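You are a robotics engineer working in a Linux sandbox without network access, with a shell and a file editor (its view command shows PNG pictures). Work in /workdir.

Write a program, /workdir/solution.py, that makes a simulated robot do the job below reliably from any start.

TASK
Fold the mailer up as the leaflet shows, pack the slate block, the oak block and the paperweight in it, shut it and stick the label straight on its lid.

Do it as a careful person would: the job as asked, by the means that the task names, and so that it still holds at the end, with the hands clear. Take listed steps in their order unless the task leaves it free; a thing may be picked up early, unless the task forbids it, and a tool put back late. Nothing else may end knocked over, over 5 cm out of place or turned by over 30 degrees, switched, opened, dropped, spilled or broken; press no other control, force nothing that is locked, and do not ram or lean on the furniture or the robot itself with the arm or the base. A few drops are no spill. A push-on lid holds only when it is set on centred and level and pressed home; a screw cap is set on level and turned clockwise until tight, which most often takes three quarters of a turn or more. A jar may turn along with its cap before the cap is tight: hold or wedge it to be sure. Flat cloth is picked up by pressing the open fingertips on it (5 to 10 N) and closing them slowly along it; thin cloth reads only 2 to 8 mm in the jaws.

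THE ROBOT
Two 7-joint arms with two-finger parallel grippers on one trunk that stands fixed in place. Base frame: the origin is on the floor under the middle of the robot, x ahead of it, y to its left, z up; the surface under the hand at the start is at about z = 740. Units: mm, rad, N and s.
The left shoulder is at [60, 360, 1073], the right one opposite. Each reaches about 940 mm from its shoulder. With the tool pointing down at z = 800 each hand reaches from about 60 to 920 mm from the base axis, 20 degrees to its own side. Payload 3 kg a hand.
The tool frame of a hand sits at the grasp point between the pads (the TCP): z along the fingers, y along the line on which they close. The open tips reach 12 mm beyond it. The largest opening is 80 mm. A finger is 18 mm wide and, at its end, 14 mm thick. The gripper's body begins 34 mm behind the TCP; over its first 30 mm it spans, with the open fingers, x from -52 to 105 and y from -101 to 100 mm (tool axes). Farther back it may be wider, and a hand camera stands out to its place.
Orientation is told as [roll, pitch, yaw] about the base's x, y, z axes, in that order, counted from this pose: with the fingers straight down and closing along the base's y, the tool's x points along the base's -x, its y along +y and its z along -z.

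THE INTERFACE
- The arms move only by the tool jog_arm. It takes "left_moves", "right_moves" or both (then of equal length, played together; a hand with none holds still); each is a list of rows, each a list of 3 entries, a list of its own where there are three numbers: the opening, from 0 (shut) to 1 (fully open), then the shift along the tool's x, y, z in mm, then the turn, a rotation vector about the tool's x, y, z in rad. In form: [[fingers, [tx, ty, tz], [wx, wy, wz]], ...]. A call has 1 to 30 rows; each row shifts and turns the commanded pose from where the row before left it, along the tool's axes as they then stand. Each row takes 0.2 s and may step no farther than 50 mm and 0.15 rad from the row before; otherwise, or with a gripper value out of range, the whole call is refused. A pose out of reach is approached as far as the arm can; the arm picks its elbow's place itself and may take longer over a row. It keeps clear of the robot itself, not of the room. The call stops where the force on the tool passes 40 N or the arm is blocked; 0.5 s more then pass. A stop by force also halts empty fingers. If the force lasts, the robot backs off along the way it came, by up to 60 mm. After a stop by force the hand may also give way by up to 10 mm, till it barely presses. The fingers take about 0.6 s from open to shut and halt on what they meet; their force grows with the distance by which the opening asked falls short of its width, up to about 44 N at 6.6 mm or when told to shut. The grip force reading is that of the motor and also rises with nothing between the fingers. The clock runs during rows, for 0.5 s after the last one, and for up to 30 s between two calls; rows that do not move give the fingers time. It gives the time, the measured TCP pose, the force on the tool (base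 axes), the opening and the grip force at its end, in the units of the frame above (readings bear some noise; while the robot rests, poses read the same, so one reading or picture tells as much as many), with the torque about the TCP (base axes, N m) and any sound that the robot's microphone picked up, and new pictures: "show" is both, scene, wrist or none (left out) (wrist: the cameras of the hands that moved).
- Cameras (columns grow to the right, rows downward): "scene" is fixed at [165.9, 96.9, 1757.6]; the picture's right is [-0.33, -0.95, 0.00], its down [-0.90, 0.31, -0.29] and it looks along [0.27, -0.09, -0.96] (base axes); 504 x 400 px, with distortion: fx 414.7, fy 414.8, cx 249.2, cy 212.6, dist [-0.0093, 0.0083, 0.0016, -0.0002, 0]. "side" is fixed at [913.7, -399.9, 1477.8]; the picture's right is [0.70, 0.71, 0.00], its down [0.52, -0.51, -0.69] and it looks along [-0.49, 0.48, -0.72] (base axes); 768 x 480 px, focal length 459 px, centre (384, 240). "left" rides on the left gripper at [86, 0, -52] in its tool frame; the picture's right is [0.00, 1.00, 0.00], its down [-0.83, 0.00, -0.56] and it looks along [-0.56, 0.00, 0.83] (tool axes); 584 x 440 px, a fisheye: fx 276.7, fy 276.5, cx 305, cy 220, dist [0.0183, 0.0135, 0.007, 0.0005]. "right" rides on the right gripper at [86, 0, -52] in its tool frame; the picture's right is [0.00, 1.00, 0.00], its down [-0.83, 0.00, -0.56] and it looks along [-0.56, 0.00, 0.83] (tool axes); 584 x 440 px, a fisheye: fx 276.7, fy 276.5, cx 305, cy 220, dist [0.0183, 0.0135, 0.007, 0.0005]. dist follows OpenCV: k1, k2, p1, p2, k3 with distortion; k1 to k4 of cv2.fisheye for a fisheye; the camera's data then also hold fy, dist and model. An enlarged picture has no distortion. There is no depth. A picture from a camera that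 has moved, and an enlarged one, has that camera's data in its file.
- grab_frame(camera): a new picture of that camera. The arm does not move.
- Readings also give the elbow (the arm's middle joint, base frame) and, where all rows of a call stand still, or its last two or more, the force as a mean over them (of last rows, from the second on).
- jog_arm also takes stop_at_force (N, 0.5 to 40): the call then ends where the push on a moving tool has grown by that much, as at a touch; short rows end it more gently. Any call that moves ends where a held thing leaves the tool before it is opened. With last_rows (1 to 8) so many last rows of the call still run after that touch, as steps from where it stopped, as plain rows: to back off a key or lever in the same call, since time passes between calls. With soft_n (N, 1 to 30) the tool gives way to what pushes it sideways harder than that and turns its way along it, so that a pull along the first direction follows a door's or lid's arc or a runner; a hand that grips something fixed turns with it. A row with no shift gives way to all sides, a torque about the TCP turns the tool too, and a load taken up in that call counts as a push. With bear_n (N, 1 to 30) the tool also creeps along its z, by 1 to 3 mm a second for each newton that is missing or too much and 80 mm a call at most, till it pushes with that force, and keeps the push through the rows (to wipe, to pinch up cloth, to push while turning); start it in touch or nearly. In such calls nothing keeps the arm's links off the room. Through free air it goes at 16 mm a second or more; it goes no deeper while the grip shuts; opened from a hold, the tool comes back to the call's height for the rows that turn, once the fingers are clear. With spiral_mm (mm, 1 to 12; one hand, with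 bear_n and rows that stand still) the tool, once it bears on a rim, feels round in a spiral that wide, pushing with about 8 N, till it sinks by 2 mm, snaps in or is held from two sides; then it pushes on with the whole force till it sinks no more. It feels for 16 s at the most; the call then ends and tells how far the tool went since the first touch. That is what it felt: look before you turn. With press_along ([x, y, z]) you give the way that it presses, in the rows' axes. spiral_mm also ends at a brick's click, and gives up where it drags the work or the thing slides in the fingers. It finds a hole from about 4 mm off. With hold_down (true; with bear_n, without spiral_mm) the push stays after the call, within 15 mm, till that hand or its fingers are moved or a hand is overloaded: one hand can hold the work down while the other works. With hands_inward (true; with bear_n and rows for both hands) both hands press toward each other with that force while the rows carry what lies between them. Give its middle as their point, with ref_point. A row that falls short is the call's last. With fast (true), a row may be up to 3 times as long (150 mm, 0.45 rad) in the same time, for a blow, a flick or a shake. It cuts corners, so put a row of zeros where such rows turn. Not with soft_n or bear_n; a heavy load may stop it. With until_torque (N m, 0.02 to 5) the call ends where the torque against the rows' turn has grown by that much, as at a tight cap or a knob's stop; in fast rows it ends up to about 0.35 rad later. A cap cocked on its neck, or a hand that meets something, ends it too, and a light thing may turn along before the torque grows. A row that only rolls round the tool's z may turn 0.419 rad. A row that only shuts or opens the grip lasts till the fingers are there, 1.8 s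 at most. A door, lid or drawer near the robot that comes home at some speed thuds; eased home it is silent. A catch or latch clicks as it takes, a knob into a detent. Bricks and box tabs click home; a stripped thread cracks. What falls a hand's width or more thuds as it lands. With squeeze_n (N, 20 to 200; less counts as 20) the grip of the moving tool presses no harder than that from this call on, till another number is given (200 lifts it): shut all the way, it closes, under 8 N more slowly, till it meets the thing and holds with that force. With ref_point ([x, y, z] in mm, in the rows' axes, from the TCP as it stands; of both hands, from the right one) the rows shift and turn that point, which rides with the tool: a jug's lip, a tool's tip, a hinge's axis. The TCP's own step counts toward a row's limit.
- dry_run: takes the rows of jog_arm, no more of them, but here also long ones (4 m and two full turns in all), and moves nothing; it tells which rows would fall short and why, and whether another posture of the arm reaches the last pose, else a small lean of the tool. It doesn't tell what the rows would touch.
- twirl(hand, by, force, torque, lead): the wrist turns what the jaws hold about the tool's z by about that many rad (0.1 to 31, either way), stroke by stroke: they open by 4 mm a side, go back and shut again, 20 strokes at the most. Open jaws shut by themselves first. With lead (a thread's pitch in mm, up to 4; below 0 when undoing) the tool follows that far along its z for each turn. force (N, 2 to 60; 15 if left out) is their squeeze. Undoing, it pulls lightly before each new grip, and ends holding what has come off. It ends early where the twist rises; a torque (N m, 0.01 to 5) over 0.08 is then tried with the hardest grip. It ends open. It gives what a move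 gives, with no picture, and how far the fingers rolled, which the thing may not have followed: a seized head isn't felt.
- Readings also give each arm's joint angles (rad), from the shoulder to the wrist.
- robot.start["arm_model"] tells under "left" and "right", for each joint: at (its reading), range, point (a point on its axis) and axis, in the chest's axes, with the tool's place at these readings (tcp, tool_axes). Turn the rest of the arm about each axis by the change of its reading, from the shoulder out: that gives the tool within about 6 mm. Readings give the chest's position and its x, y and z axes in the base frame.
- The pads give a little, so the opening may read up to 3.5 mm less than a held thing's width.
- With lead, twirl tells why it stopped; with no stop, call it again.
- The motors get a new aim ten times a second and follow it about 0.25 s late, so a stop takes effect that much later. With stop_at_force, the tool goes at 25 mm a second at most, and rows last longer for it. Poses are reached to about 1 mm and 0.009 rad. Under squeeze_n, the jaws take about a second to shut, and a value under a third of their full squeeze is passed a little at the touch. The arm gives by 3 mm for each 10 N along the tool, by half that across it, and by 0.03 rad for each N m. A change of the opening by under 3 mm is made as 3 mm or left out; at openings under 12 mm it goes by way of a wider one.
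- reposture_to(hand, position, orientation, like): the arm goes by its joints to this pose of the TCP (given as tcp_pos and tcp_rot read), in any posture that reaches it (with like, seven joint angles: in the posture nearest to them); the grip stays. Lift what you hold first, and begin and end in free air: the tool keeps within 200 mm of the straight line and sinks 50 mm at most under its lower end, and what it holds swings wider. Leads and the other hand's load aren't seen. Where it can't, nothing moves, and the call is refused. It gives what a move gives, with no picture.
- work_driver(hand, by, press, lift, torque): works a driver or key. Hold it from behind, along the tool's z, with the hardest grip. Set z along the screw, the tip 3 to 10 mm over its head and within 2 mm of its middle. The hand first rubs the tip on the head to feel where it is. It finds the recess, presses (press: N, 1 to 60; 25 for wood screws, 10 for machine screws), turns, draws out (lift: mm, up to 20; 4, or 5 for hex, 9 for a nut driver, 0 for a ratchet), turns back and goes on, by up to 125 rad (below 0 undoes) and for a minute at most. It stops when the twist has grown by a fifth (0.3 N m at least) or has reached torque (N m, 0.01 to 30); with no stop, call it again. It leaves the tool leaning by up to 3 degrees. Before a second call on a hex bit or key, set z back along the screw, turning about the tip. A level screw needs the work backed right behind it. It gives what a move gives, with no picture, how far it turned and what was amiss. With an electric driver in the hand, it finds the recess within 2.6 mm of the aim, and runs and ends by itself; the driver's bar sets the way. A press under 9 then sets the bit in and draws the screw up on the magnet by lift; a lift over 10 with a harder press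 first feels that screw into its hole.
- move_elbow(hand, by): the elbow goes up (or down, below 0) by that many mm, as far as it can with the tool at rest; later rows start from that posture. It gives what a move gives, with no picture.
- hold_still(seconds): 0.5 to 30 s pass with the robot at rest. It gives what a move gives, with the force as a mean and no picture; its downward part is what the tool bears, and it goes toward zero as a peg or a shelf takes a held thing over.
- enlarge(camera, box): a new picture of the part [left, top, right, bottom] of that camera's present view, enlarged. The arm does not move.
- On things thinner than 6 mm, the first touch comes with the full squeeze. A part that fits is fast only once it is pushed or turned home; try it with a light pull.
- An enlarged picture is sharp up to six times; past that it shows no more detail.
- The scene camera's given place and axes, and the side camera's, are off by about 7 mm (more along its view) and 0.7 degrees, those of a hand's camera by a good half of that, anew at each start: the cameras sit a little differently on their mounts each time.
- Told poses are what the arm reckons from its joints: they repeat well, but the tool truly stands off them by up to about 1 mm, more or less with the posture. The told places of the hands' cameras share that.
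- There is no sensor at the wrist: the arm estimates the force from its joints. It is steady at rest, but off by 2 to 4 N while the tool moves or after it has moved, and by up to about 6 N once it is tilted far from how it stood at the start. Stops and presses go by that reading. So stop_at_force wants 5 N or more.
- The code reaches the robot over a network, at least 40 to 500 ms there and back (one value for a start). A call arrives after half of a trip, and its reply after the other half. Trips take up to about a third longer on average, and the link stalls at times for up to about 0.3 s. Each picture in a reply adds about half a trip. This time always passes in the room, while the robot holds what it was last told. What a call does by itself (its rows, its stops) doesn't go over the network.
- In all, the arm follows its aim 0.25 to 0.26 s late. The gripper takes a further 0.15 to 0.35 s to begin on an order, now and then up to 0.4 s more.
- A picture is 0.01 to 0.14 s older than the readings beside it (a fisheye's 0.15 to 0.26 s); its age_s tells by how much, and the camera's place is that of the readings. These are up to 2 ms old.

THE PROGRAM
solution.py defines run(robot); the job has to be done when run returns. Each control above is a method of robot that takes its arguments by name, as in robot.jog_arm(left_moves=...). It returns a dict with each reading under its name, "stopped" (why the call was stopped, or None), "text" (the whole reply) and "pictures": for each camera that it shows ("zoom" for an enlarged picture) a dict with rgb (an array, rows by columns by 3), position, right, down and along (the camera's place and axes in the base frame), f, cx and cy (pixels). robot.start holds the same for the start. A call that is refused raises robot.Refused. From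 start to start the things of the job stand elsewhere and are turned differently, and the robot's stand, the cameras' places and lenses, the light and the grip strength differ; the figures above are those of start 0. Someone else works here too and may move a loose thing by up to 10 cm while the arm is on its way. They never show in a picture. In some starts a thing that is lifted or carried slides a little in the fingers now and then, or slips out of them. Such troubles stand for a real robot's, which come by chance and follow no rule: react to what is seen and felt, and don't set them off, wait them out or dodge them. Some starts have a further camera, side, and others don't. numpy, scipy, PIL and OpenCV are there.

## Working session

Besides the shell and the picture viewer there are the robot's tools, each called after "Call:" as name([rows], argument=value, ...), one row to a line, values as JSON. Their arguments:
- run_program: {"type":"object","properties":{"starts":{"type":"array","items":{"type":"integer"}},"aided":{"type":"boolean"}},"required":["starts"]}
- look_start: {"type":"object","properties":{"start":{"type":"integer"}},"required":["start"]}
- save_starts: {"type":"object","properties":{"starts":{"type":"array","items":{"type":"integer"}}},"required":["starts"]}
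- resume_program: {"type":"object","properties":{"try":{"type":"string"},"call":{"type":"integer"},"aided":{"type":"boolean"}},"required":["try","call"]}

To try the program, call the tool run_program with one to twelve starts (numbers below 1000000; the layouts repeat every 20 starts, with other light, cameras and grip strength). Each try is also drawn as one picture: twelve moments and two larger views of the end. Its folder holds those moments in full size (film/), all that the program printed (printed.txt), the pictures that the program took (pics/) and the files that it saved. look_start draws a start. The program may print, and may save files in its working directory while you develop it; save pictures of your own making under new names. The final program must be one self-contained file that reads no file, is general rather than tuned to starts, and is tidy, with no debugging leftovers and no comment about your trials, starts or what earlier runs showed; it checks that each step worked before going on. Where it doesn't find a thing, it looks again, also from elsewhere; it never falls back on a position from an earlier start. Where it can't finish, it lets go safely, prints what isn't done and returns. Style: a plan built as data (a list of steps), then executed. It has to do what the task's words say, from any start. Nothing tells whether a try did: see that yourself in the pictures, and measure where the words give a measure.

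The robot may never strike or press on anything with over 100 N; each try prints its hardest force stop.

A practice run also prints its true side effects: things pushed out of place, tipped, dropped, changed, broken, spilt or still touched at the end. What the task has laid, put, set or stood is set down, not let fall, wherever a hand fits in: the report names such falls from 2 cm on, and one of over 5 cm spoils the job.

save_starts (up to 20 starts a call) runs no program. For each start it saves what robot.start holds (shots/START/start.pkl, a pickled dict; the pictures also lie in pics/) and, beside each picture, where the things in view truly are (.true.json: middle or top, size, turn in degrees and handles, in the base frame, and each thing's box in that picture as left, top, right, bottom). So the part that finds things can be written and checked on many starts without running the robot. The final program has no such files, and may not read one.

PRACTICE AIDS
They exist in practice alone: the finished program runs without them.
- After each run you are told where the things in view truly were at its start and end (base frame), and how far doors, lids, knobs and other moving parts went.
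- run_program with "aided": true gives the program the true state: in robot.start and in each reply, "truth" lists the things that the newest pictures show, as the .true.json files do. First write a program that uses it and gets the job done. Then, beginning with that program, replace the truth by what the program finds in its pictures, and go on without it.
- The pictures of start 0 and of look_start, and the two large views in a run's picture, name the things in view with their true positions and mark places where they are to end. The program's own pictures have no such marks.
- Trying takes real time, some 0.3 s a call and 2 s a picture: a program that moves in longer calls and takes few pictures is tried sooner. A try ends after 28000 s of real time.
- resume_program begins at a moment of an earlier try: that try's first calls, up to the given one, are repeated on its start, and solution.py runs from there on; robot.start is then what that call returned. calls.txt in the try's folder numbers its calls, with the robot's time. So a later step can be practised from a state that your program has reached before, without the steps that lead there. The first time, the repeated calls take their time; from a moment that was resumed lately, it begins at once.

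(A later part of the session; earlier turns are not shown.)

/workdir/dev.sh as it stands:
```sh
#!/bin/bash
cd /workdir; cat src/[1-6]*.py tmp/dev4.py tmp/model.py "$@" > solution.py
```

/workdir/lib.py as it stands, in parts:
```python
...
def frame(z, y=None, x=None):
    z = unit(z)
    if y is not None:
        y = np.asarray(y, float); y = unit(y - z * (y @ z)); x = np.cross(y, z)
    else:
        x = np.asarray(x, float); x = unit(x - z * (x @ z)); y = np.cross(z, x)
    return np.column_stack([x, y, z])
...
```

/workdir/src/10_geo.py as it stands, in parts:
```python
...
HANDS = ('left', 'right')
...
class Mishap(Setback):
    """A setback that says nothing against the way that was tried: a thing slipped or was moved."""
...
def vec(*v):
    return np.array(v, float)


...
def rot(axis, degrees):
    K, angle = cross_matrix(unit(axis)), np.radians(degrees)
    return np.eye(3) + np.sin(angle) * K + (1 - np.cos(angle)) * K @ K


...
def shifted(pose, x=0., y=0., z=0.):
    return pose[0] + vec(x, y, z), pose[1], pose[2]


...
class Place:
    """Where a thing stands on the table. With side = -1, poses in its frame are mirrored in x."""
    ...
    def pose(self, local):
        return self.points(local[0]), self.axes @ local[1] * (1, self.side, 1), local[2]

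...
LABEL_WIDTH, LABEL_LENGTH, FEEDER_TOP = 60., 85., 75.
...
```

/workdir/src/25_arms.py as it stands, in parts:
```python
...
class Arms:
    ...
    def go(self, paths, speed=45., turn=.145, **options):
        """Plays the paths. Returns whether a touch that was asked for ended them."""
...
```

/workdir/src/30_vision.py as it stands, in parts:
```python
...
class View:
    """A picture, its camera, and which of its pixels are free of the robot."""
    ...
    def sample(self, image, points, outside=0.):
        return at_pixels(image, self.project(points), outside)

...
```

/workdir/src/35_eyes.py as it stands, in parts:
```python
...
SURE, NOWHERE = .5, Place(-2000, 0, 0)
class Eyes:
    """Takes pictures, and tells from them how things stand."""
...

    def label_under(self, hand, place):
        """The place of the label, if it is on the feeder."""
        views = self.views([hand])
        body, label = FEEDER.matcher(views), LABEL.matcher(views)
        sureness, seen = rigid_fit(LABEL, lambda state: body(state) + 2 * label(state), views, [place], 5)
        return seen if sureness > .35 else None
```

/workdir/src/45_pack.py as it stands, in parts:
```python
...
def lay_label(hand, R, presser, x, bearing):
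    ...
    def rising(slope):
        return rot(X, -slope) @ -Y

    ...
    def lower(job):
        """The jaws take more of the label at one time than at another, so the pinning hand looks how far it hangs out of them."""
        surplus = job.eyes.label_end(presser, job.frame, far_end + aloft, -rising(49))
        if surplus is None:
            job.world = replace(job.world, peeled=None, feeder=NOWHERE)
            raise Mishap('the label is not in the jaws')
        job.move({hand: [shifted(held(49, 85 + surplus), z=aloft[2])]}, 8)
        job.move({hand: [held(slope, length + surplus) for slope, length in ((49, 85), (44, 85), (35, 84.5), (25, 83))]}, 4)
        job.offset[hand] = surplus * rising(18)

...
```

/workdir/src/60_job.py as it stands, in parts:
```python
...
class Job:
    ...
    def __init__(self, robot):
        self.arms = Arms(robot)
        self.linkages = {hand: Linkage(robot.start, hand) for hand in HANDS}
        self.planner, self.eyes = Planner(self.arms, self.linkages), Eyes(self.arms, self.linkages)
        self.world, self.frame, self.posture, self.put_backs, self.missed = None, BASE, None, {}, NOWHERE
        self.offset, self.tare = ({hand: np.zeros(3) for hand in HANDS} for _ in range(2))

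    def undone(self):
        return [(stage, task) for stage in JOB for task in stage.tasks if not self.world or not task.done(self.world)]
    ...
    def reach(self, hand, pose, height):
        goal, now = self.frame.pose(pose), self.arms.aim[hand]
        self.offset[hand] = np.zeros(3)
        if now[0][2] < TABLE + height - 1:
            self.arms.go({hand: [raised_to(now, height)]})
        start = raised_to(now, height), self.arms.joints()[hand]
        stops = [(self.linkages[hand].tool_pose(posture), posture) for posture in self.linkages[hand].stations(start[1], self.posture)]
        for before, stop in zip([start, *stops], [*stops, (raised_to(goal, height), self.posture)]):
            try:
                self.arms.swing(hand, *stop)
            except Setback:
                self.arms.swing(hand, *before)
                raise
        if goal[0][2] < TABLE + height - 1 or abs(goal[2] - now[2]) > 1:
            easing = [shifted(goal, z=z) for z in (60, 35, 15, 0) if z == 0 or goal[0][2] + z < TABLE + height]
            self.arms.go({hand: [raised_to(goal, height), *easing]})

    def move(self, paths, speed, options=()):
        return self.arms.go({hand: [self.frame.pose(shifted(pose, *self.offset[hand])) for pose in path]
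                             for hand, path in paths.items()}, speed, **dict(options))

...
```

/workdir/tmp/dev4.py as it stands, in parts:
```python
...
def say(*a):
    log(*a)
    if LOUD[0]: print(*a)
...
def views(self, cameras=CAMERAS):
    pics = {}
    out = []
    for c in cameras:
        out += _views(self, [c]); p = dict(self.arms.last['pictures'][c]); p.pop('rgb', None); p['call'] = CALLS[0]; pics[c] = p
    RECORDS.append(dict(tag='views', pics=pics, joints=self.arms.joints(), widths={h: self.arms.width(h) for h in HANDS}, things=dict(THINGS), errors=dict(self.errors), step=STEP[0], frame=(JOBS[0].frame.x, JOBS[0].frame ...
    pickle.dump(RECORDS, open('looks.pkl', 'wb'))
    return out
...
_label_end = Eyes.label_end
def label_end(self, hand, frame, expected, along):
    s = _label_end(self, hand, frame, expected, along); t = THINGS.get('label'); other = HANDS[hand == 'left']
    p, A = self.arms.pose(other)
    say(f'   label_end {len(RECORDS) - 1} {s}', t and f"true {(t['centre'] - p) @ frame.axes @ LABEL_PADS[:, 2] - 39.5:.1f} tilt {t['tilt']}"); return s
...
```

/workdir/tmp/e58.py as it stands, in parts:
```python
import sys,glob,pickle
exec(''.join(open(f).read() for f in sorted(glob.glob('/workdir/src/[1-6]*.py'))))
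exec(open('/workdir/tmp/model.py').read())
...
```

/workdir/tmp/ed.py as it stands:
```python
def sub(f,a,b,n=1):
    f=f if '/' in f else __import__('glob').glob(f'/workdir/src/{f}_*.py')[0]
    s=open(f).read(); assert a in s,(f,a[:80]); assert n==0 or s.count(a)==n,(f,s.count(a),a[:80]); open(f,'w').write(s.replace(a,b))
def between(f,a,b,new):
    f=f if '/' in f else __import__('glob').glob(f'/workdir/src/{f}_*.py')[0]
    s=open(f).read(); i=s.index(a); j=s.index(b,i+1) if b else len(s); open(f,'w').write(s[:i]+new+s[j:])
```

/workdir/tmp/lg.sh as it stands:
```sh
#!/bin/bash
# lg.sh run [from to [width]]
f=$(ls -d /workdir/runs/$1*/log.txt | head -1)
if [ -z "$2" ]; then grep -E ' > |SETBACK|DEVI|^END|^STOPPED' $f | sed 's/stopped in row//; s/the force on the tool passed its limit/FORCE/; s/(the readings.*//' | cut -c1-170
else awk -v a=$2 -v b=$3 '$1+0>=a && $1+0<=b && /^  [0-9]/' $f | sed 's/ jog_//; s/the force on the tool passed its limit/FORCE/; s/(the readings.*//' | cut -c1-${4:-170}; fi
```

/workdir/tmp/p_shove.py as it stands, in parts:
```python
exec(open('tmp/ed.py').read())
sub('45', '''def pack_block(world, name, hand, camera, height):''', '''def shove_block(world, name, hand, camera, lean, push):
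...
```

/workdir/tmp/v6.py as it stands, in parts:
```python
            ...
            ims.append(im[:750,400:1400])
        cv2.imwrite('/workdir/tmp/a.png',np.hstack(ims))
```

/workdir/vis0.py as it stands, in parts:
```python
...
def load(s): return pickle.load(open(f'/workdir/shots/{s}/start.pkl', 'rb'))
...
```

```bash
cd /workdir; export OMP_NUM_THREADS=1; sed -n 1,40p vis0.py | head -40; cat runs/115_start305/pics/717_right.json; cat > tmp/v9.py <<'EOF'
import glob, json, sys
from PIL import Image
exec(''.join(open(f).read() for f in sorted(glob.glob('/workdir/src/[1-6]*.py'))))
D = {300:(481,33,-85,-85),301:(458,34,-92,-92),302:(519,74,-85,-85),303:(538,137,-101,-101),304:(474,-3,-86,-87),305:(533,82,-89,-84),306:(460,34,-82,-77),307:(541,27,-72,-71),309:(478,72,-85,-85),310:(500,26,-75,-75),311:(449,131,-87,-88)}
def view_of(f):
    p = json.load(open(f[:-3] + 'json')); p['rgb'] = np.array(Image.open(f).convert('RGB')); return View(f[:-4].split('_')[-1], p, np.empty((0, 4)), 16, np.zeros(6))
tiles = []
for n, (x, y, yaw, lab) in D.items():
    f = sorted(glob.glob(f'/workdir/runs/115_start{n}/pics/*.png'))[-4]; view = view_of(f); frame = Place(x, y, yaw)
    along = -(rot(X, -49) @ -Y); expected = vec(0, 62, 87.5); distances = np.arange(-90, 25, .5)
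    points = frame.points(expected + distances[:, None, None] * along + np.arange(-70, 70, .5)[:, None] * X)
    t = np.uint8(view.sample(view.rgb, points))[::-1, :, ::-1].copy(); cv2.putText(t, f'{n} {lab-yaw} {f[-9:-4]}', (3, 14), 0, .5, (0, 255, 255)); tiles.append(t)
tiles.append(0 * t)
cv2.imwrite('/workdir/tmp/a.png', np.vstack([np.hstack(tiles[i:i + 4]) for i in (0, 4, 8)]))
EOF
python3 tmp/v9.py
```

```text
import numpy as np, cv2, pickle, json, glob
def project(c, P):
    """base-frame points -> pixels of picture c, and whether they lie ahead of it"""
    Q = (np.asarray(P, float) - np.asarray(c['position'], float)) @ np.array([c['right'], c['down'], c['along']], float).T
    z = np.maximum(Q[..., 2], 1e-6); x = Q[..., 0] / z; y = Q[..., 1] / z
    d = c.get('dist'); ok = Q[..., 2] > 1
    if d is not None and len(d):
        r2 = x * x + y * y
        if 'fish' in str(c.get('model')):
            r = np.sqrt(r2) + 1e-12; t = np.arctan(r)
            k = t * (1 + d[0] * t**2 + d[1] * t**4 + d[2] * t**6 + d[3] * t**8) / r
            x, y = x * k, y * k; ok &= t < 1.2
        else:
            k = 1 + d[0] * r2 + d[1] * r2**2 + d[4] * r2**3; ok &= r2 < 1.5
            x, y = x * k + 2 * d[2] * x * y + d[3] * (r2 + 2 * x * x), y * k + d[2] * (r2 + 2 * y * y) + 2 * d[3] * x * y
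    return np.stack([c['f'] * x + c['cx'], c.get('fy', c['f']) * y + c['cy']], -1), ok
def top(c, z=740, xr=(150, 1000), yr=(-500, 650), res=2.):
    xs = np.arange(xr[1], xr[0], -res); ys = np.arange(yr[1], yr[0], -res)
    P = np.stack(np.broadcast_arrays(xs[:, None], ys[None, :], np.float64(z)), -1)
    uv, ok = project(c, P); uv[~ok] = -10
    return cv2.remap(c['rgb'], uv[..., 0].astype(np.float32), uv[..., 1].astype(np.float32), cv2.INTER_LINEAR)
def load(s): return pickle.load(open(f'/workdir/shots/{s}/start.pkl', 'rb'))
def loadpic(p):
    c = json.load(open(p[:-4] + '.json')); c['rgb'] = cv2.imread(p)[..., ::-1].copy(); return c
def truth(s):
    T = {}
    for f in glob.glob(f'/workdir/shots/{s}/pics/*.true.json'):
        for t in json.load(open(f))['things']: T[t['name']] = t
    return T
{"position": [691.7, -61.5, 962.9], "right": [-0.6971, -0.7169, 0.0032], "down": [-0.1337, 0.1344, 0.9819], "along": [-0.7043, 0.684, -0.1896], "f": 276.7, "cx": 305.0, "cy": 220.0, "fy": 276.5, "dist": [0.0183, 0.0135, 0.007, 0.0005], "model": "fisheye", "age_s": 0.203}
```

View /workdir/tmp/a.png

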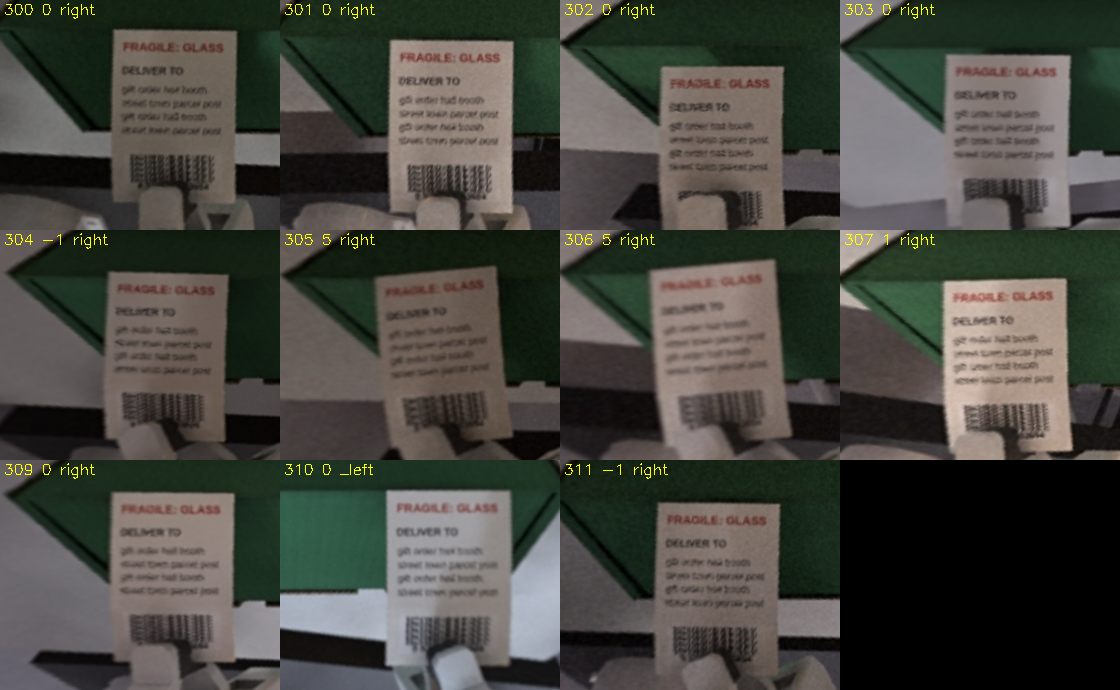

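```bash
cd /workdir; export OMP_NUM_THREADS=1; cat > tmp/p_lab.py <<'EOF'
exec(open('tmp/ed.py').read())
between('35', '    def label_end(', '    def label_under(', '''    def hanging_label(self, hand, frame, jaws, along):
        """For a label that hangs from the jaws in this direction before the lid: by how much it is longer than expected,
        and the turn about the jaws that makes it straight. None if there is none."""
        def end(across):
            points = frame.points(jaws + ((LABEL_LENGTH + distances)[:, None, None] * along + across[:, None] * X) @ askew.T)
            green = np.median(view.sample(view.greenness, points), 1)
            rises = green[8:] - green[:-8]
            near = np.maximum(rises - rises.max() / 2, 0)
            return near @ distances[4:-4] / near.sum() if rises.max() > .08 else np.nan

        view, distances, askew = self.views([hand])[0], np.arange(-32, 20, .5), np.eye(3)
        surplus = end(np.arange(-16, 17, 2))
        for reach in (12, 20, 24):
            left, right = (end(side * np.linspace(reach / 2, reach, 9)) for side in (-1, 1))
            if abs(right - left) < .5 * reach:
                askew, surplus = rot(np.cross(X, along), np.degrees((right - left) / (1.5 * reach))) @ askew, (left + right) / 2
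        return (surplus, askew.T) if np.isfinite(surplus) else None

''')
sub('45', '''        """The jaws take more of the label at one time than at another, so the pinning hand looks how far it hangs out of them."""
        surplus = job.eyes.label_end(presser, job.frame, far_end + aloft, -rising(49))
        if surplus is None:
            job.world = replace(job.world, peeled=None, feeder=NOWHERE)
            raise Mishap('the label is not in the jaws')
''', '''        """The jaws never take the label twice alike, so the pinning hand looks how far and how straight it hangs out of them."""
        seen = job.eyes.hanging_label(presser, job.frame, far_end + aloft + LABEL_LENGTH * rising(49), -rising(49))
        if not seen:
            job.world = replace(job.world, peeled=None, feeder=NOWHERE)
            raise Mishap('the label is not in the jaws')
        surplus, job.swivel[hand] = seen
''')
sub('60', '''        self.offset, self.tare = ({hand: np.zeros(3) for hand in HANDS} for _ in range(2))
''', '''        self.offset, self.tare = ({hand: np.zeros(3) for hand in HANDS} for _ in range(2))
        self.swivel = {hand: np.eye(3) for hand in HANDS}   # like the offset, it corrects a hand's poses till its next Reach
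''')
sub('60', '''        self.offset[hand] = np.zeros(3)
        if now''', '''        self.offset[hand], self.swivel[hand] = np.zeros(3), np.eye(3)
        if now''')
sub('60', '''        return self.arms.go({hand: [self.frame.pose(shifted(pose, *self.offset[hand])) for pose in path]
''', '''        return self.arms.go({hand: [self.frame.pose((p + self.offset[hand], self.swivel[hand] @ R, opening)) for p, R, opening in path]
''')
EOF
python3 tmp/p_lab.py; grep -n "label_end" -r src tmp/dev4.py; cat > tmp/v10.py <<'EOF'
exec(open('/workdir/tmp/v9.py').read().split('tiles = []')[0])
for n, (x, y, yaw, lab) in D.items():
    f = sorted(glob.glob(f'/workdir/runs/115_start{n}/pics/*.png'))[-4]; view = view_of(f)
    e = Eyes(None, None); e.views = lambda c: [view]; up = rot(X, -49) @ -Y
    for side in (1, -1):
        frame = Place(x, y, yaw, side); r = e.hanging_label('right', frame, vec(15 * side, 62, 87.5) + 85 * up, -up)
        v = frame.axes @ r[1].T @ X * side
        print(n, lab - yaw, side, round(r[0], 1), round(float(np.degrees(Rotation.from_matrix(r[1].T).as_rotvec() @ np.cross(X, -up))) * side, 1), end=' | ')
    print()
EOF
python3 tmp/v10.py
```

```text
tmp/dev4.py:109:_label_end = Eyes.label_end
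tmp/dev4.py:110:def label_end(self, hand, frame, expected, along):
tmp/dev4.py:111:    s = _label_end(self, hand, frame, expected, along); t = THINGS.get('label'); other = HANDS[hand == 'left']
tmp/dev4.py:113:    say(f'   label_end {len(RECORDS) - 1} {s}', t and f"true {(t['centre'] - p) @ frame.axes @ LABEL_PADS[:, 2] - 39.5:.1f} tilt {t['tilt']}"); return s
tmp/dev4.py:114:Eyes.label_end = label_end
300 0 1 9.8 0.4 | 300 0 -1 9.8 0.4 | 
301 0 1 3.1 -0.6 | 301 0 -1 3.1 -0.6 | 
302 0 1 -10.0 2.4 | 302 0 -1 -10.0 2.4 | 
303 0 1 -4.2 0.9 | 303 0 -1 -4.2 0.9 | 
304 -1 1 3.1 -0.9 | 304 -1 -1 3.1 -0.9 | 
305 5 1 4.5 5.5 | 305 5 -1 4.5 5.5 | 
306 5 1 7.8 6.7 | 306 5 -1 7.8 6.7 | 
307 1 1 -1.1 1.6 | 307 1 -1 -1.1 1.6 | 
309 0 1 8.7 0.3 | 309 0 -1 8.7 0.3 | 
310 0 1 9.2 -0.1 | 310 0 -1 9.2 -0.1 | 
311 -1 1 2.9 2.1 | 311 -1 -1 2.9 2.1 | 
```

```bash
cd /workdir; export OMP_NUM_THREADS=1; cat > tmp/p_lab2.py <<'EOF'
exec(open('tmp/ed.py').read())
between('35', '        def end(across):', '    def label_under(', '''        def step(image, distances, across):
            """Where the image's values rise along a strip of the label, and by how much."""
            points = frame.points(jaws + ((LABEL_LENGTH + distances)[:, None, None] * along + across[:, None] * X) @ askew.T)
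            profile = np.median(view.sample(image, points), 1)
            rises = profile[8:] - profile[:-8]
            near = np.maximum(rises - rises.max() / 2, 0) + 1e-9
            return near @ distances[4:-4] / near.sum(), rises.max()

        view, askew = self.views([hand])[0], np.eye(3)
        surplus, rise = step(view.greenness, np.arange(-32, 20, .5), np.arange(-16, 17, 2))
        if rise < .08:
            return None
        for reach in (12, 20, 24):
            left, right = (step(-view.clues['white'].value, surplus + np.arange(-8, 8, .5), side * np.linspace(reach / 2, reach, 13))[0]
                           for side in (-1, 1))
            askew = rot(np.cross(X, along), np.clip(np.degrees((left - right) / (1.5 * reach)) * -1, -8, 8)) @ askew
        return surplus, askew.T

''')
sub('35', "np.degrees((left - right) / (1.5 * reach)) * -1", "np.degrees((right - left) / (1.5 * reach))")
EOF
python3 tmp/p_lab2.py; python3 tmp/v10.py
```

```text
300 0 1 10.1 -0.7 | 300 0 -1 10.1 -0.7 | 
301 0 1 3.0 -0.5 | 301 0 -1 3.0 -0.5 | 
302 0 1 -9.1 0.2 | 302 0 -1 -9.1 0.2 | 
303 0 1 -3.5 -0.5 | 303 0 -1 -3.5 -0.5 | 
304 -1 1 3.2 -1.5 | 304 -1 -1 3.2 -1.5 | 
305 5 1 5.5 5.3 | 305 5 -1 5.5 5.3 | 
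306 5 1 9.0 5.2 | 306 5 -1 9.0 5.2 | 
307 1 1 -0.7 1.6 | 307 1 -1 -0.7 1.6 | 
309 0 1 8.8 -0.5 | 309 0 -1 8.8 -0.5 | 
310 0 1 9.8 -0.0 | 310 0 -1 9.8 -0.0 | 
311 -1 1 3.3 -0.7 | 311 -1 -1 3.3 -0.7 | 
```

```bash
cd /workdir; python3 - <<'EOF'
s=open('tmp/dev4.py').read().split('\n')
i=[k for k,l in enumerate(s) if l.startswith('_label_end')][0]
s[i:i+6]=['_hanging = Eyes.hanging_label','def hanging(self, *a):','    s = _hanging(self, *a); say("   hanging", s and (round(s[0], 1), np.round(Rotation.from_matrix(s[1]).as_rotvec(degrees=True), 1))); return s','Eyes.hanging_label = hanging']
open('tmp/dev4.py','w').write('\n'.join(s))
EOF
sed -n 100,120p tmp/dev4.py; ./dev.sh; python3 -m py_compile solution.py
```

```text
        seen = f(self, *a); n = a[1] if len(a) > 2 else 'label'
        log(f'   {name} {len(RECORDS) - 1}', pl(a[-1]), '->', pl(seen), pl(place_of(THINGS[n])) if n in THINGS else ''); return seen
    setattr(Eyes, name, g)
noted('block_under'); noted('label_under')
_init = Job.__init__
def init(self, robot):
    if 'arm_model' not in robot.start: robot.start['arm_model'] = pickle.loads(MODEL)
    _init(self, robot); LINK.update(self.linkages); THINGS.update(things(robot.start)); JOBS[:] = [self]
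Job.__init__ = init
_hanging = Eyes.hanging_label
def hanging(self, *a):
    s = _hanging(self, *a); say("   hanging", s and (round(s[0], 1), np.round(Rotation.from_matrix(s[1]).as_rotvec(degrees=True), 1))); return s
Eyes.hanging_label = hanging
```

Call:
run_program(starts=[308,306], aided=true)

```text
start 308: the program ran to its end; ended at 1304 s after 669 calls; force stops 0; side effects: none; picture: runs/116_start308/film.png
truly, at the start (base frame, mm): mailer middle [555.0, 78.0, 741.0], turned -90.0 degrees; slate block middle [777.0, -94.0, 748.0], turned -9.0 degrees; mailer inside top [559.0, 78.0, 743.0], turned -90.0 degrees; oak block middle [777.0, -162.0, 748.0], turned 4.0 degrees; paperweight middle [607.0, -241.0, 749.0], turned -11.0 degrees; label middle [692.0, 383.0, 815.0], turned -107.0 degrees; label feeder middle [731.0, 371.0, 777.0], turned -107.0 degrees; mailer left inner wall middle [557.0, 278.0, 741.0], turned to -0.0 degrees (shut 90.0, open 0.0); mailer left wall top middle [556.0, 242.0, 741.0], turned to -0.0 degrees (shut 90.0, open 0.0); lamp plug middle [790.0, -460.0, 932.0], turned 0.0 degrees; mailer left back ear middle [640.0, 190.0, 741.0], turned to 0.0 degrees (shut 90.0, open 0.0); mailer left outer wall middle [556.0, 205.0, 741.0], turned to -0.0 degrees (shut 90.0, open 0.0); mailer left lid wing middle [724.0, 183.0, 741.0], turned to 0.0 degrees (shut 90.0, open 0.0); silver polish tin lid middle [655.0, -500.0, 879.0], turned -90.0 degrees; silver polish tin middle [655.0, -500.0, 870.0], turned -90.0 degrees; mailer left front ear middle [473.0, 191.0, 741.0], turned to -0.0 degrees (shut 90.0, open 0.0)
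truly, at the end (base frame, mm): mailer middle [454.0, 37.0, 741.0], turned -83.0 degrees; slate block middle [441.0, 86.0, 751.0], turned 7.0 degrees; mailer inside top [458.0, 37.0, 743.0], turned -83.0 degrees; oak block middle [446.0, 47.0, 751.0], turned 7.0 degrees; paperweight middle [451.0, 0.0, 752.0], turned 7.0 degrees; label middle [454.0, 19.0, 808.0], turned -83.0 degrees; polishing cloth middle [485.0, -504.0, 861.0], its own corners [[386.0, -397.0, 861.0], [375.0, -591.0, 861.0], [572.0, -604.0, 862.0], [583.0, -410.0, 862.0]], 100% lying open; mailer left wall top middle [443.0, 126.0, 808.0], turned to 93.5 degrees (shut 90.0, open 0.0); mailer left outer wall middle [443.0, 129.0, 775.0], turned to 89.6 degrees (shut 90.0, open 0.0); mailer left lid wing middle [446.0, 119.0, 782.0], turned to 88.9 degrees (shut 90.0, open 0.0); mailer left inner wall middle [444.0, 122.0, 775.0], turned to 86.0 degrees (shut 90.0, open 0.0); mailer left back ear middle [471.0, 129.0, 773.0], turned to 89.5 degrees (shut 90.0, open 0.0); mailer right wall top middle [465.0, -53.0, 808.0], turned to 93.0 degrees (shut 90.0, open 0.0); mailer left front ear middle [414.0, 122.0, 774.0], turned to 89.5 degrees (shut 90.0, open 0.0); silver polish tin lid middle [655.0, -500.0, 879.0], turned -90.0 degrees; silver polish tin middle [655.0, -500.0, 870.0], turned -90.0 degrees
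truly, parts that move: mailer left inner wall turns from 90 (shut) to 0 (open) degrees: -0 at the start, -0 to 108.9 on the way, 86 at the end; mailer left wall top turns from 90 (shut) to 0 (open) degrees: -0 at the start, -0.7 to 99 on the way, 93.5 at the end; mailer left back ear turns from 90 (shut) to 0 (open) degrees: 0 at the start, -6.3 to 160.8 on the way, 89.5 at the end; mailer left outer wall turns from 90 (shut) to 0 (open) degrees: -0 at the start, -0.3 to 90.5 on the way, 89.6 at the end; mailer left lid wing turns from 90 (shut) to 0 (open) degrees: 0 at the start, -1.3 to 92.6 on the way, 88.9 at the end; mailer left front ear turns from 90 (shut) to 0 (open) degrees: -0 at the start, -12.5 to 160.7 on the way, 89.5 at the end; mailer right inner wall turns from 90 (shut) to 0 (open) degrees: -0 at the start, -0 to 110.7 on the way, 87.4 at the end; mailer right wall top turns from 90 (shut) to 0 (open) degrees: -0 at the start, -0 to 95 on the way, 93 at the end

start 306: the program ran to its end; ended at 1502 s after 683 calls; force stops 0; side effects: none; picture: runs/116_start306/film.png
truly, at the start (base frame, mm): mailer middle [562.0, 141.0, 741.0], turned -55.0 degrees; slate block middle [675.0, -179.0, 748.0], turned -86.0 degrees; mailer inside top [565.0, 143.0, 743.0], turned -55.0 degrees; oak block middle [785.0, -316.0, 748.0], turned -102.0 degrees; paperweight middle [612.0, -241.0, 749.0], turned -172.0 degrees; label middle [742.0, 436.0, 815.0], turned -100.0 degrees; mailer left outer wall middle [489.0, 245.0, 741.0], turned to -0.0 degrees (shut 90.0, open 0.0); mailer left wall top middle [468.0, 275.0, 741.0], turned to -0.0 degrees (shut 90.0, open 0.0); mailer left front ear middle [429.0, 185.0, 741.0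], turned to -0.0 degrees (shut 90.0, open 0.0); mailer left inner wall middle [447.0, 304.0, 741.0], turned to -0.0 degrees (shut 90.0, open 0.0); mailer left back ear middle [565.0, 281.0, 741.0], turned to 0.0 degrees (shut 90.0, open 0.0); mailer front wall middle [492.0, 92.0, 741.0], turned to 0.0 degrees (shut 90.0, open 0.0); mailer right front ear middle [558.0, 1.0, 741.0], turned to -0.0 degrees (shut 90.0, open 0.0); mailer back wall middle [631.0, 190.0, 741.0], turned to -0.0 degrees (shut 90.0, open 0.0); mailer left lid wing middle [638.0, 324.0, 741.0], turned to 0.0 degrees (shut 90.0, open 0.0); polishing cloth middle [485.0, -504.0, 861.0], its own corners [[386.0, -397.0, 861.0], [375.0, -591.0, 861.0], [572.0, -604.0, 862.0], [583.0, -410.0, 862.0]], 100% lying open
truly, at the end (base frame, mm): mailer middle [458.0, 38.0, 741.0], turned -83.0 degrees; slate block middle [447.0, 87.0, 751.0], turned 8.0 degrees; mailer inside top [462.0, 38.0, 743.0], turned -83.0 degrees; oak block middle [447.0, 46.0, 751.0], turned 8.0 degrees; paperweight middle [457.0, -1.0, 752.0], turned -172.0 degrees; label middle [456.0, 21.0, 808.0], turned -83.0 degrees; polishing cloth middle [485.0, -504.0, 861.0], its own corners [[386.0, -397.0, 861.0], [375.0, -591.0, 861.0], [572.0, -604.0, 862.0], [583.0, -410.0, 862.0]], 100% lying open; mailer left wall top middle [448.0, 127.0, 808.0], turned to 93.3 degrees (shut 90.0, open 0.0); mailer left outer wall middle [447.0, 131.0, 775.0], turned to 89.6 degrees (shut 90.0, open 0.0); mailer left lid wing middle [450.0, 120.0, 782.0], turned to 89.0 degrees (shut 90.0, open 0.0); mailer left inner wall middle [448.0, 124.0, 775.0], turned to 86.2 degrees (shut 90.0, open 0.0); mailer left back ear middle [476.0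, 131.0, 773.0], turned to 89.5 degrees (shut 90.0, open 0.0); mailer left front ear middle [419.0, 124.0, 774.0], turned to 89.5 degrees (shut 90.0, open 0.0); mailer right wall top middle [469.0, -52.0, 808.0], turned to 92.3 degrees (shut 90.0, open 0.0); silver polish tin lid middle [655.0, -500.0, 879.0], turned -90.0 degrees; silver polish tin middle [655.0, -500.0, 870.0], turned -90.0 degrees
truly, parts that move: mailer left outer wall turns from 90 (shut) to 0 (open) degrees: -0 at the start, -1.2 to 90.5 on the way, 89.6 at the end; mailer left wall top turns from 90 (shut) to 0 (open) degrees: -0 at the start, -0.2 to 98.9 on the way, 93.3 at the end; mailer left front ear turns from 90 (shut) to 0 (open) degrees: -0 at the start, -10.7 to 159.7 on the way, 89.5 at the end; mailer left inner wall turns from 90 (shut) to 0 (open) degrees: -0 at the start, -0.2 to 109 on the way, 86.2 at the end; mailer left back ear turns from 90 (shut) to 0 (open) degrees: 0 at the start, -1.2 to 161.1 on the way, 89.5 at the end; mailer front wall turns from 90 (shut) to 0 (open) degrees: 0 at the start, 0 to 140.2 on the way, 89.3 at the end; mailer right front ear turns from 90 (shut) to 0 (open) degrees: -0 at the start, -10.7 to 157 on the way, 89.5 at the end; mailer back wall turns from 90 (shut) to 0 (open) degrees: -0 at the start, -0.2 to 91.1 on the way, 91 at the end
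```

```bash
cd /workdir; grep -h "hanging" runs/116_start30[68]/log.txt; tmp/lg.sh 116_start308 | head -24; cat > solution.py <<'EOF'
def run(robot):
    print(robot.start['text'][:1500])
    for c in ('scene', 'left', 'right'):
        r = robot.grab_frame(camera=c)
    try: r = robot.grab_frame(camera='side')
    except Exception as e: print(e)
EOF
```

```text
   hanging (np.float64(3.1), array([ 0. , -0.8, -0.7]))
   hanging (np.float64(2.6), array([0. , 0.3, 0.3]))
20 t=27 (555,77,-90) [] > loosen the front wall  1,l,r,0 m=25 (1r 0s)
48 t=98 (554,77,-90) [F=3] > loosen the front wall  1,l,r,0 m=25 (1r 0s)
76 t=150 (554,77,-90) [F=15] > raise the front wall  1,l,r,0,1 m=25 (1r 1s)
104 t=205 (554,77,-89) [F=82] > move the slate block aside ['(705,-250,0)'] r,0,60.0,25 m=20 (43r 3s)
124 t=236 (554,77,-89) [F=82] > move the oak block aside ['(705,-150,0)'] r,0,60.0,0 m=24 (7r 1s)
   SETBACK call 131 step 6C: the right jaws shut to 0 mm
140 t=264 (554,77,-89) [F=82] > raise the back wall  1,l,r m=20 (2r 1s)
187 t=354 (547,79,-90) [F=82 B=79 L=5] > slide the mailer (475,35,-90) -1,r m=25 (29r 11s)
202 t=388 (474,35,-90) [F=82 B=77 L=6] > fold the right ears in  1,l,r m=14 (3r 1s)
240 t=460 (474,35,-89) [F=82 B=64 L=4 rFe=87 rBe=87] > raise the right side  1,l,r m=12 (4r 1s)
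263 t=503 (474,35,-89) [F=82 B=65 L=4 rFe=87 rBe=87 rO=38] > roll the right side in  1,l,r m=22 (2r 1s)
298 t=568 (468,35,-89) [F=89 B=89 L=3 rI=90] > fold the left ears in  -1,r,l m=25 (6r 2s)
336 t=642 (469,35,-89) [F=89 B=89 rI=90 lFe=87 lBe=87] > raise the left side  -1,r,l m=25 (4r 2s)
358 t=685 (469,35,-88) [F=89 B=89 rI=90 lFe=87 lBe=87 lO=38] > roll the left side in  -1,r,l m=12 (2r 1s)
386 t=738 (469,35,-88) [F=89 B=89 L=3 rI=90 lI=90] > pack the slate block  r,180,60.0 m=9 (650r 57s)
407 t=804 (469,36,-88) [F=89 B=89 L=3 rI=90 lI=90] > pack the oak block  r,180,140.0 m=5 (22r 7s)
429 t=852 (469,36,-88) [F=89 B=89 L=3 rI=90 lI=90] > pack the paperweight  r,0,60.0 m=8 (19r 7s)
451 t=900 (469,35,-88) [F=89 B=89 L=3 rI=90 lI=90] > crease the tuck  1,r,l m=25 (16r 6s)
479 t=962 (469,34,-87) [F=89 B=89 K=49 rI=90 lI=90] > crease the lid  -1,r m=25 (14r 4s)
497 t=1006 (470,34,-87) [F=89 B=89 L=36 K=41 rI=90 lI=90] > crease the left wing  -1,r,l m=25 (1r 0s)
522 t=1052 (466,35,-87) [F=89 B=89 L=25 K=43 rI=90 lI=90 lLw=39] > crease the right wing  1,l,r m=13 (1r 0s)
545 t=1099 (468,35,-87) [F=89 B=89 L=27 K=43 rI=90 rLw=35 lI=90 lLw=39] > put the wings in  1,l,r m=25 (1r 1s)
559 t=1130 (463,34,-87) [F=89 B=89 L=40 K=45 rI=90 rLw=88 lI=90 lLw=88] > shut the lid  -1,r,l m=25 (1r 0s)
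600 t=1198 (454,35,-83) [F=89 B=89 L=91 K=90 rI=90 rLw=88 lI=90 lLw=88] > lay the label on  1,r,l,0,0,25 m=14 (1r 1s)
```

Call:
resume_program(try="115_start308", call=226, aided=true)

```text
start 308: the program ran to its end; ended at 434 s after 4 calls; force stops 0; side effects: none; picture: runs/117_start308/film.png
truly, at the start (base frame, mm): mailer middle [555.0, 78.0, 741.0], turned -90.0 degrees; slate block middle [777.0, -94.0, 748.0], turned -9.0 degrees; mailer inside top [559.0, 78.0, 743.0], turned -90.0 degrees; oak block middle [777.0, -162.0, 748.0], turned 4.0 degrees; paperweight middle [607.0, -241.0, 749.0], turned -11.0 degrees; label middle [692.0, 383.0, 815.0], turned -107.0 degrees; label feeder middle [731.0, 371.0, 777.0], turned -107.0 degrees; mailer left inner wall middle [557.0, 278.0, 741.0], turned to -0.0 degrees (shut 90.0, open 0.0); mailer left wall top middle [556.0, 242.0, 741.0], turned to -0.0 degrees (shut 90.0, open 0.0); lamp plug middle [790.0, -460.0, 932.0], turned 0.0 degrees; mailer left back ear middle [640.0, 190.0, 741.0], turned to 0.0 degrees (shut 90.0, open 0.0); mailer left outer wall middle [556.0, 205.0, 741.0], turned to -0.0 degrees (shut 90.0, open 0.0); mailer left lid wing middle [724.0, 183.0, 741.0], turned to 0.0 degrees (shut 90.0, open 0.0); silver polish tin lid middle [655.0, -500.0, 879.0], turned -90.0 degrees; silver polish tin middle [655.0, -500.0, 870.0], turned -90.0 degrees; mailer left front ear middle [473.0, 191.0, 741.0], turned to -0.0 degrees (shut 90.0, open 0.0)
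truly, at the end (base frame, mm): mailer middle [528.0, 39.0, 742.0], turned -92.0 degrees; slate block middle [706.0, -251.0, 748.0], turned 0.0 degrees; mailer inside top [532.0, 39.0, 743.0], turned -92.0 degrees; oak block middle [706.0, -150.0, 748.0], turned 0.0 degrees; paperweight middle [607.0, -241.0, 749.0], turned -11.0 degrees; label middle [692.0, 383.0, 815.0], turned -107.0 degrees; mailer front wall middle [463.0, 41.0, 772.0], turned to 66.2 degrees (shut 90.0, open 0.0); mailer right inner wall middle [522.0, -160.0, 742.0], turned to 0.5 degrees (shut 90.0, open 0.0); mailer left front ear middle [467.0, 154.0, 771.0], turned to -0.8 degrees (shut 90.0, open 0.0); mailer right wall top middle [523.0, -125.0, 742.0], turned to 0.4 degrees (shut 90.0, open 0.0); mailer right outer wall middle [524.0, -88.0, 742.0], turned to -0.0 degrees (shut 90.0, open 0.0); mailer right front ear middle [482.0, -48.0, 780.0], turned to 93.9 degrees (shut 90.0, open 0.0); mailer left outer wall middle [532.0, 166.0, 742.0], turned to 0.1 degrees (shut 90.0, open 0.0); mailer right back ear middle [567.0, -54.0, 779.0], turned to 85.8 degrees (shut 90.0, open 0.0); mailer left wall top middle [533.0, 203.0, 742.0], turned to -0.4 degrees (shut 90.0, open 0.0); mailer back wall middle [591.0, 37.0, 773.0], turned to 69.5 degrees (shut 90.0, open 0.0)
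truly, parts that move: mailer left inner wall turns from 90 (shut) to 0 (open) degrees: -0 at the start, -0 to 1.2 on the way, 0.3 at the end; mailer left wall top turns from 90 (shut) to 0 (open) degrees: -0 at the start, -0.6 to 1.7 on the way, -0.4 at the end; mailer left back ear turns from 90 (shut) to 0 (open) degrees: 0 at the start, -6.2 to 0 on the way, -1.3 at the end; mailer left outer wall turns from 90 (shut) to 0 (open) degrees: -0 at the start, -0.1 to 2.7 on the way, 0.1 at the end; mailer left lid wing turns from 90 (shut) to 0 (open) degrees: 0 at the start, 0 to 0 on the way, 0 at the end; mailer left front ear turns from 90 (shut) to 0 (open) degrees: -0 at the start, -9.4 to -0 on the way, -0.8 at the end; mailer right inner wall turns from 90 (shut) to 0 (open) degrees: -0 at the start, -0 to 1 on the way, 0.5 at the end; mailer right wall top turns from 90 (shut) to 0 (open) degrees: -0 at the start, -0 to 0.9 on the way, 0.4 at the end
t: 433.7
left_tcp_pos: [416.2, 85.4, 791.9]
left_tcp_rot: [0.169, -0.428, -1.632]
left_wrist_force: [0.6, 0.0, 1.6]
left_mean force: [0.57, -0.1, 1.4]
left_ft_torque: [0.15, 0.23, -0.16]
left_gripper_width: 14.0
left_grasp_force: 0.1
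left_joint angles: [-1.189, -0.836, 1.981, 2.548, 1.993, 0.878, -2.374]
left_elbow: [34.0, 94.0, 1260.1]
right_tcp_pos: [456.6, -162.4, 785.6]
right_tcp_rot: [0.698, 0.002, 0.009]
right_wrist_force: [-2.0, 2.0, 0.2]
right_mean force: [-2.08, 1.98, 0.3]
right_ft_torque: [0.12, -0.16, -0.04]
right_gripper_width: 79.9
right_grasp_force: 0.1
right_joint angles: [2.243, -0.836, -2.11, 2.634, 0.169, 0.037, -0.22]
right_elbow: [279.1, -521.9, 1253.2]
left joints allow a turn about the tool's z of: [1.571, -4.712]
chest position: [0.1, -0.1, 1073.1]
chest axes: [[1.0, 0.0, 0.0], [0.0, 1.0, 0.0], [0.0, 0.0, 1.0]]
```

Call:
resume_program(try="115_start308", call=224, aided=true)

```text
start 308: the program ran to its end; ended at 432 s after 4 calls; force stops 0; side effects: gift mailer front is still touched; gift mailer right inner is still touched; picture: runs/118_start308/film.png
truly, at the start (base frame, mm): mailer middle [555.0, 78.0, 741.0], turned -90.0 degrees; slate block middle [777.0, -94.0, 748.0], turned -9.0 degrees; mailer inside top [559.0, 78.0, 743.0], turned -90.0 degrees; oak block middle [777.0, -162.0, 748.0], turned 4.0 degrees; paperweight middle [607.0, -241.0, 749.0], turned -11.0 degrees; label middle [692.0, 383.0, 815.0], turned -107.0 degrees; label feeder middle [731.0, 371.0, 777.0], turned -107.0 degrees; mailer left inner wall middle [557.0, 278.0, 741.0], turned to -0.0 degrees (shut 90.0, open 0.0); mailer left wall top middle [556.0, 242.0, 741.0], turned to -0.0 degrees (shut 90.0, open 0.0); lamp plug middle [790.0, -460.0, 932.0], turned 0.0 degrees; mailer left back ear middle [640.0, 190.0, 741.0], turned to 0.0 degrees (shut 90.0, open 0.0); mailer left outer wall middle [556.0, 205.0, 741.0], turned to -0.0 degrees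 (shut 90.0, open 0.0); mailer left lid wing middle [724.0, 183.0, 741.0], turned to 0.0 degrees (shut 90.0, open 0.0); silver polish tin lid middle [655.0, -500.0, 879.0], turned -90.0 degrees; silver polish tin middle [655.0, -500.0, 870.0], turned -90.0 degrees; mailer left front ear middle [473.0, 191.0, 741.0], turned to -0.0 degrees (shut 90.0, open 0.0)
truly, at the end (base frame, mm): mailer middle [483.0, 44.0, 747.0], turned -88.0 degrees; slate block middle [706.0, -251.0, 748.0], turned 0.0 degrees; mailer inside top [487.0, 44.0, 749.0], turned -88.0 degrees; oak block middle [706.0, -150.0, 748.0], turned 0.0 degrees; paperweight middle [607.0, -241.0, 749.0], turned -11.0 degrees; label middle [692.0, 383.0, 815.0], turned -107.0 degrees; mailer right inner wall middle [489.0, -156.0, 744.0], turned to 0.8 degrees (shut 90.0, open 0.0); mailer front wall middle [420.0, 41.0, 780.0], turned to 67.6 degrees (shut 90.0, open 0.0); mailer right wall top middle [488.0, -120.0, 743.0], turned to 0.7 degrees (shut 90.0, open 0.0); mailer left front ear middle [417.0, 154.0, 783.0], turned to -0.8 degrees (shut 90.0, open 0.0); mailer right outer wall middle [487.0, -83.0, 744.0], turned to 1.2 degrees (shut 90.0, open 0.0); mailer right front ear middle [444.0, -47.0, 784.0], turned to 94.0 degrees (shut 90.0, open 0.0); mailer right back ear middle [531.0, -47.0, 781.0], turned to 85.8 degrees (shut 90.0, open 0.0); mailer left outer wall middle [480.0, 171.0, 751.0], turned to -0.1 degrees (shut 90.0, open 0.0); mailer left wall top middle [479.0, 208.0, 752.0], turned to -0.6 degrees (shut 90.0, open 0.0); mailer back wall middle [550.0, 45.0, 775.0], turned to 65.1 degrees (shut 90.0, open 0.0)
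truly, parts that move: mailer left inner wall turns from 90 (shut) to 0 (open) degrees: -0 at the start, -0 to 1.2 on the way, 0.3 at the end; mailer left wall top turns from 90 (shut) to 0 (open) degrees: -0 at the start, -0.6 to 1.7 on the way, -0.6 at the end; mailer left back ear turns from 90 (shut) to 0 (open) degrees: 0 at the start, -6.2 to 0 on the way, -1.3 at the end; mailer left outer wall turns from 90 (shut) to 0 (open) degrees: -0 at the start, -0.1 to 2.7 on the way, -0.1 at the end; mailer left lid wing turns from 90 (shut) to 0 (open) degrees: 0 at the start, 0 to 0 on the way, 0 at the end; mailer left front ear turns from 90 (shut) to 0 (open) degrees: -0 at the start, -9.4 to -0 on the way, -0.8 at the end; mailer right inner wall turns from 90 (shut) to 0 (open) degrees: -0 at the start, -0 to 1 on the way, 0.8 at the end; mailer right wall top turns from 90 (shut) to 0 (open) degrees: -0 at the start, -0 to 0.9 on the way, 0.7 at the end
t: 431.2
left_tcp_pos: [400.6, 85.3, 825.1]
left_tcp_rot: [0.529, -0.386, -1.778]
left_wrist_force: [2.0, 0.1, 1.6]
left_ft_torque: [0.31, 0.35, -0.01]
left_gripper_width: 1.4
left_grasp_force: 41.2
left_joint angles: [-0.894, -0.902, 1.892, 2.663, 2.4, 0.716, -2.616]
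left_elbow: [-45.1, 105.0, 1247.9]
right_tcp_pos: [456.7, -162.3, 785.5]
right_tcp_rot: [0.696, 0.004, 0.009]
right_wrist_force: [-2.5, 1.3, 0.8]
right_ft_torque: [-0.12, -0.42, -0.11]
right_gripper_width: 79.9
right_grasp_force: 0.0
right_joint angles: [2.244, -0.836, -2.112, 2.632, 0.171, 0.038, -0.218]
right_elbow: [279.1, -521.2, 1254.1]
right joints allow a turn about the tool's z of: [3.142, -4.538]
chest position: [0.1, -0.2, 1073.1]
chest axes: [[1.0, 0.0, 0.0], [0.0, 1.0, 0.0001], [0.0, -0.0001, 1.0]]
```

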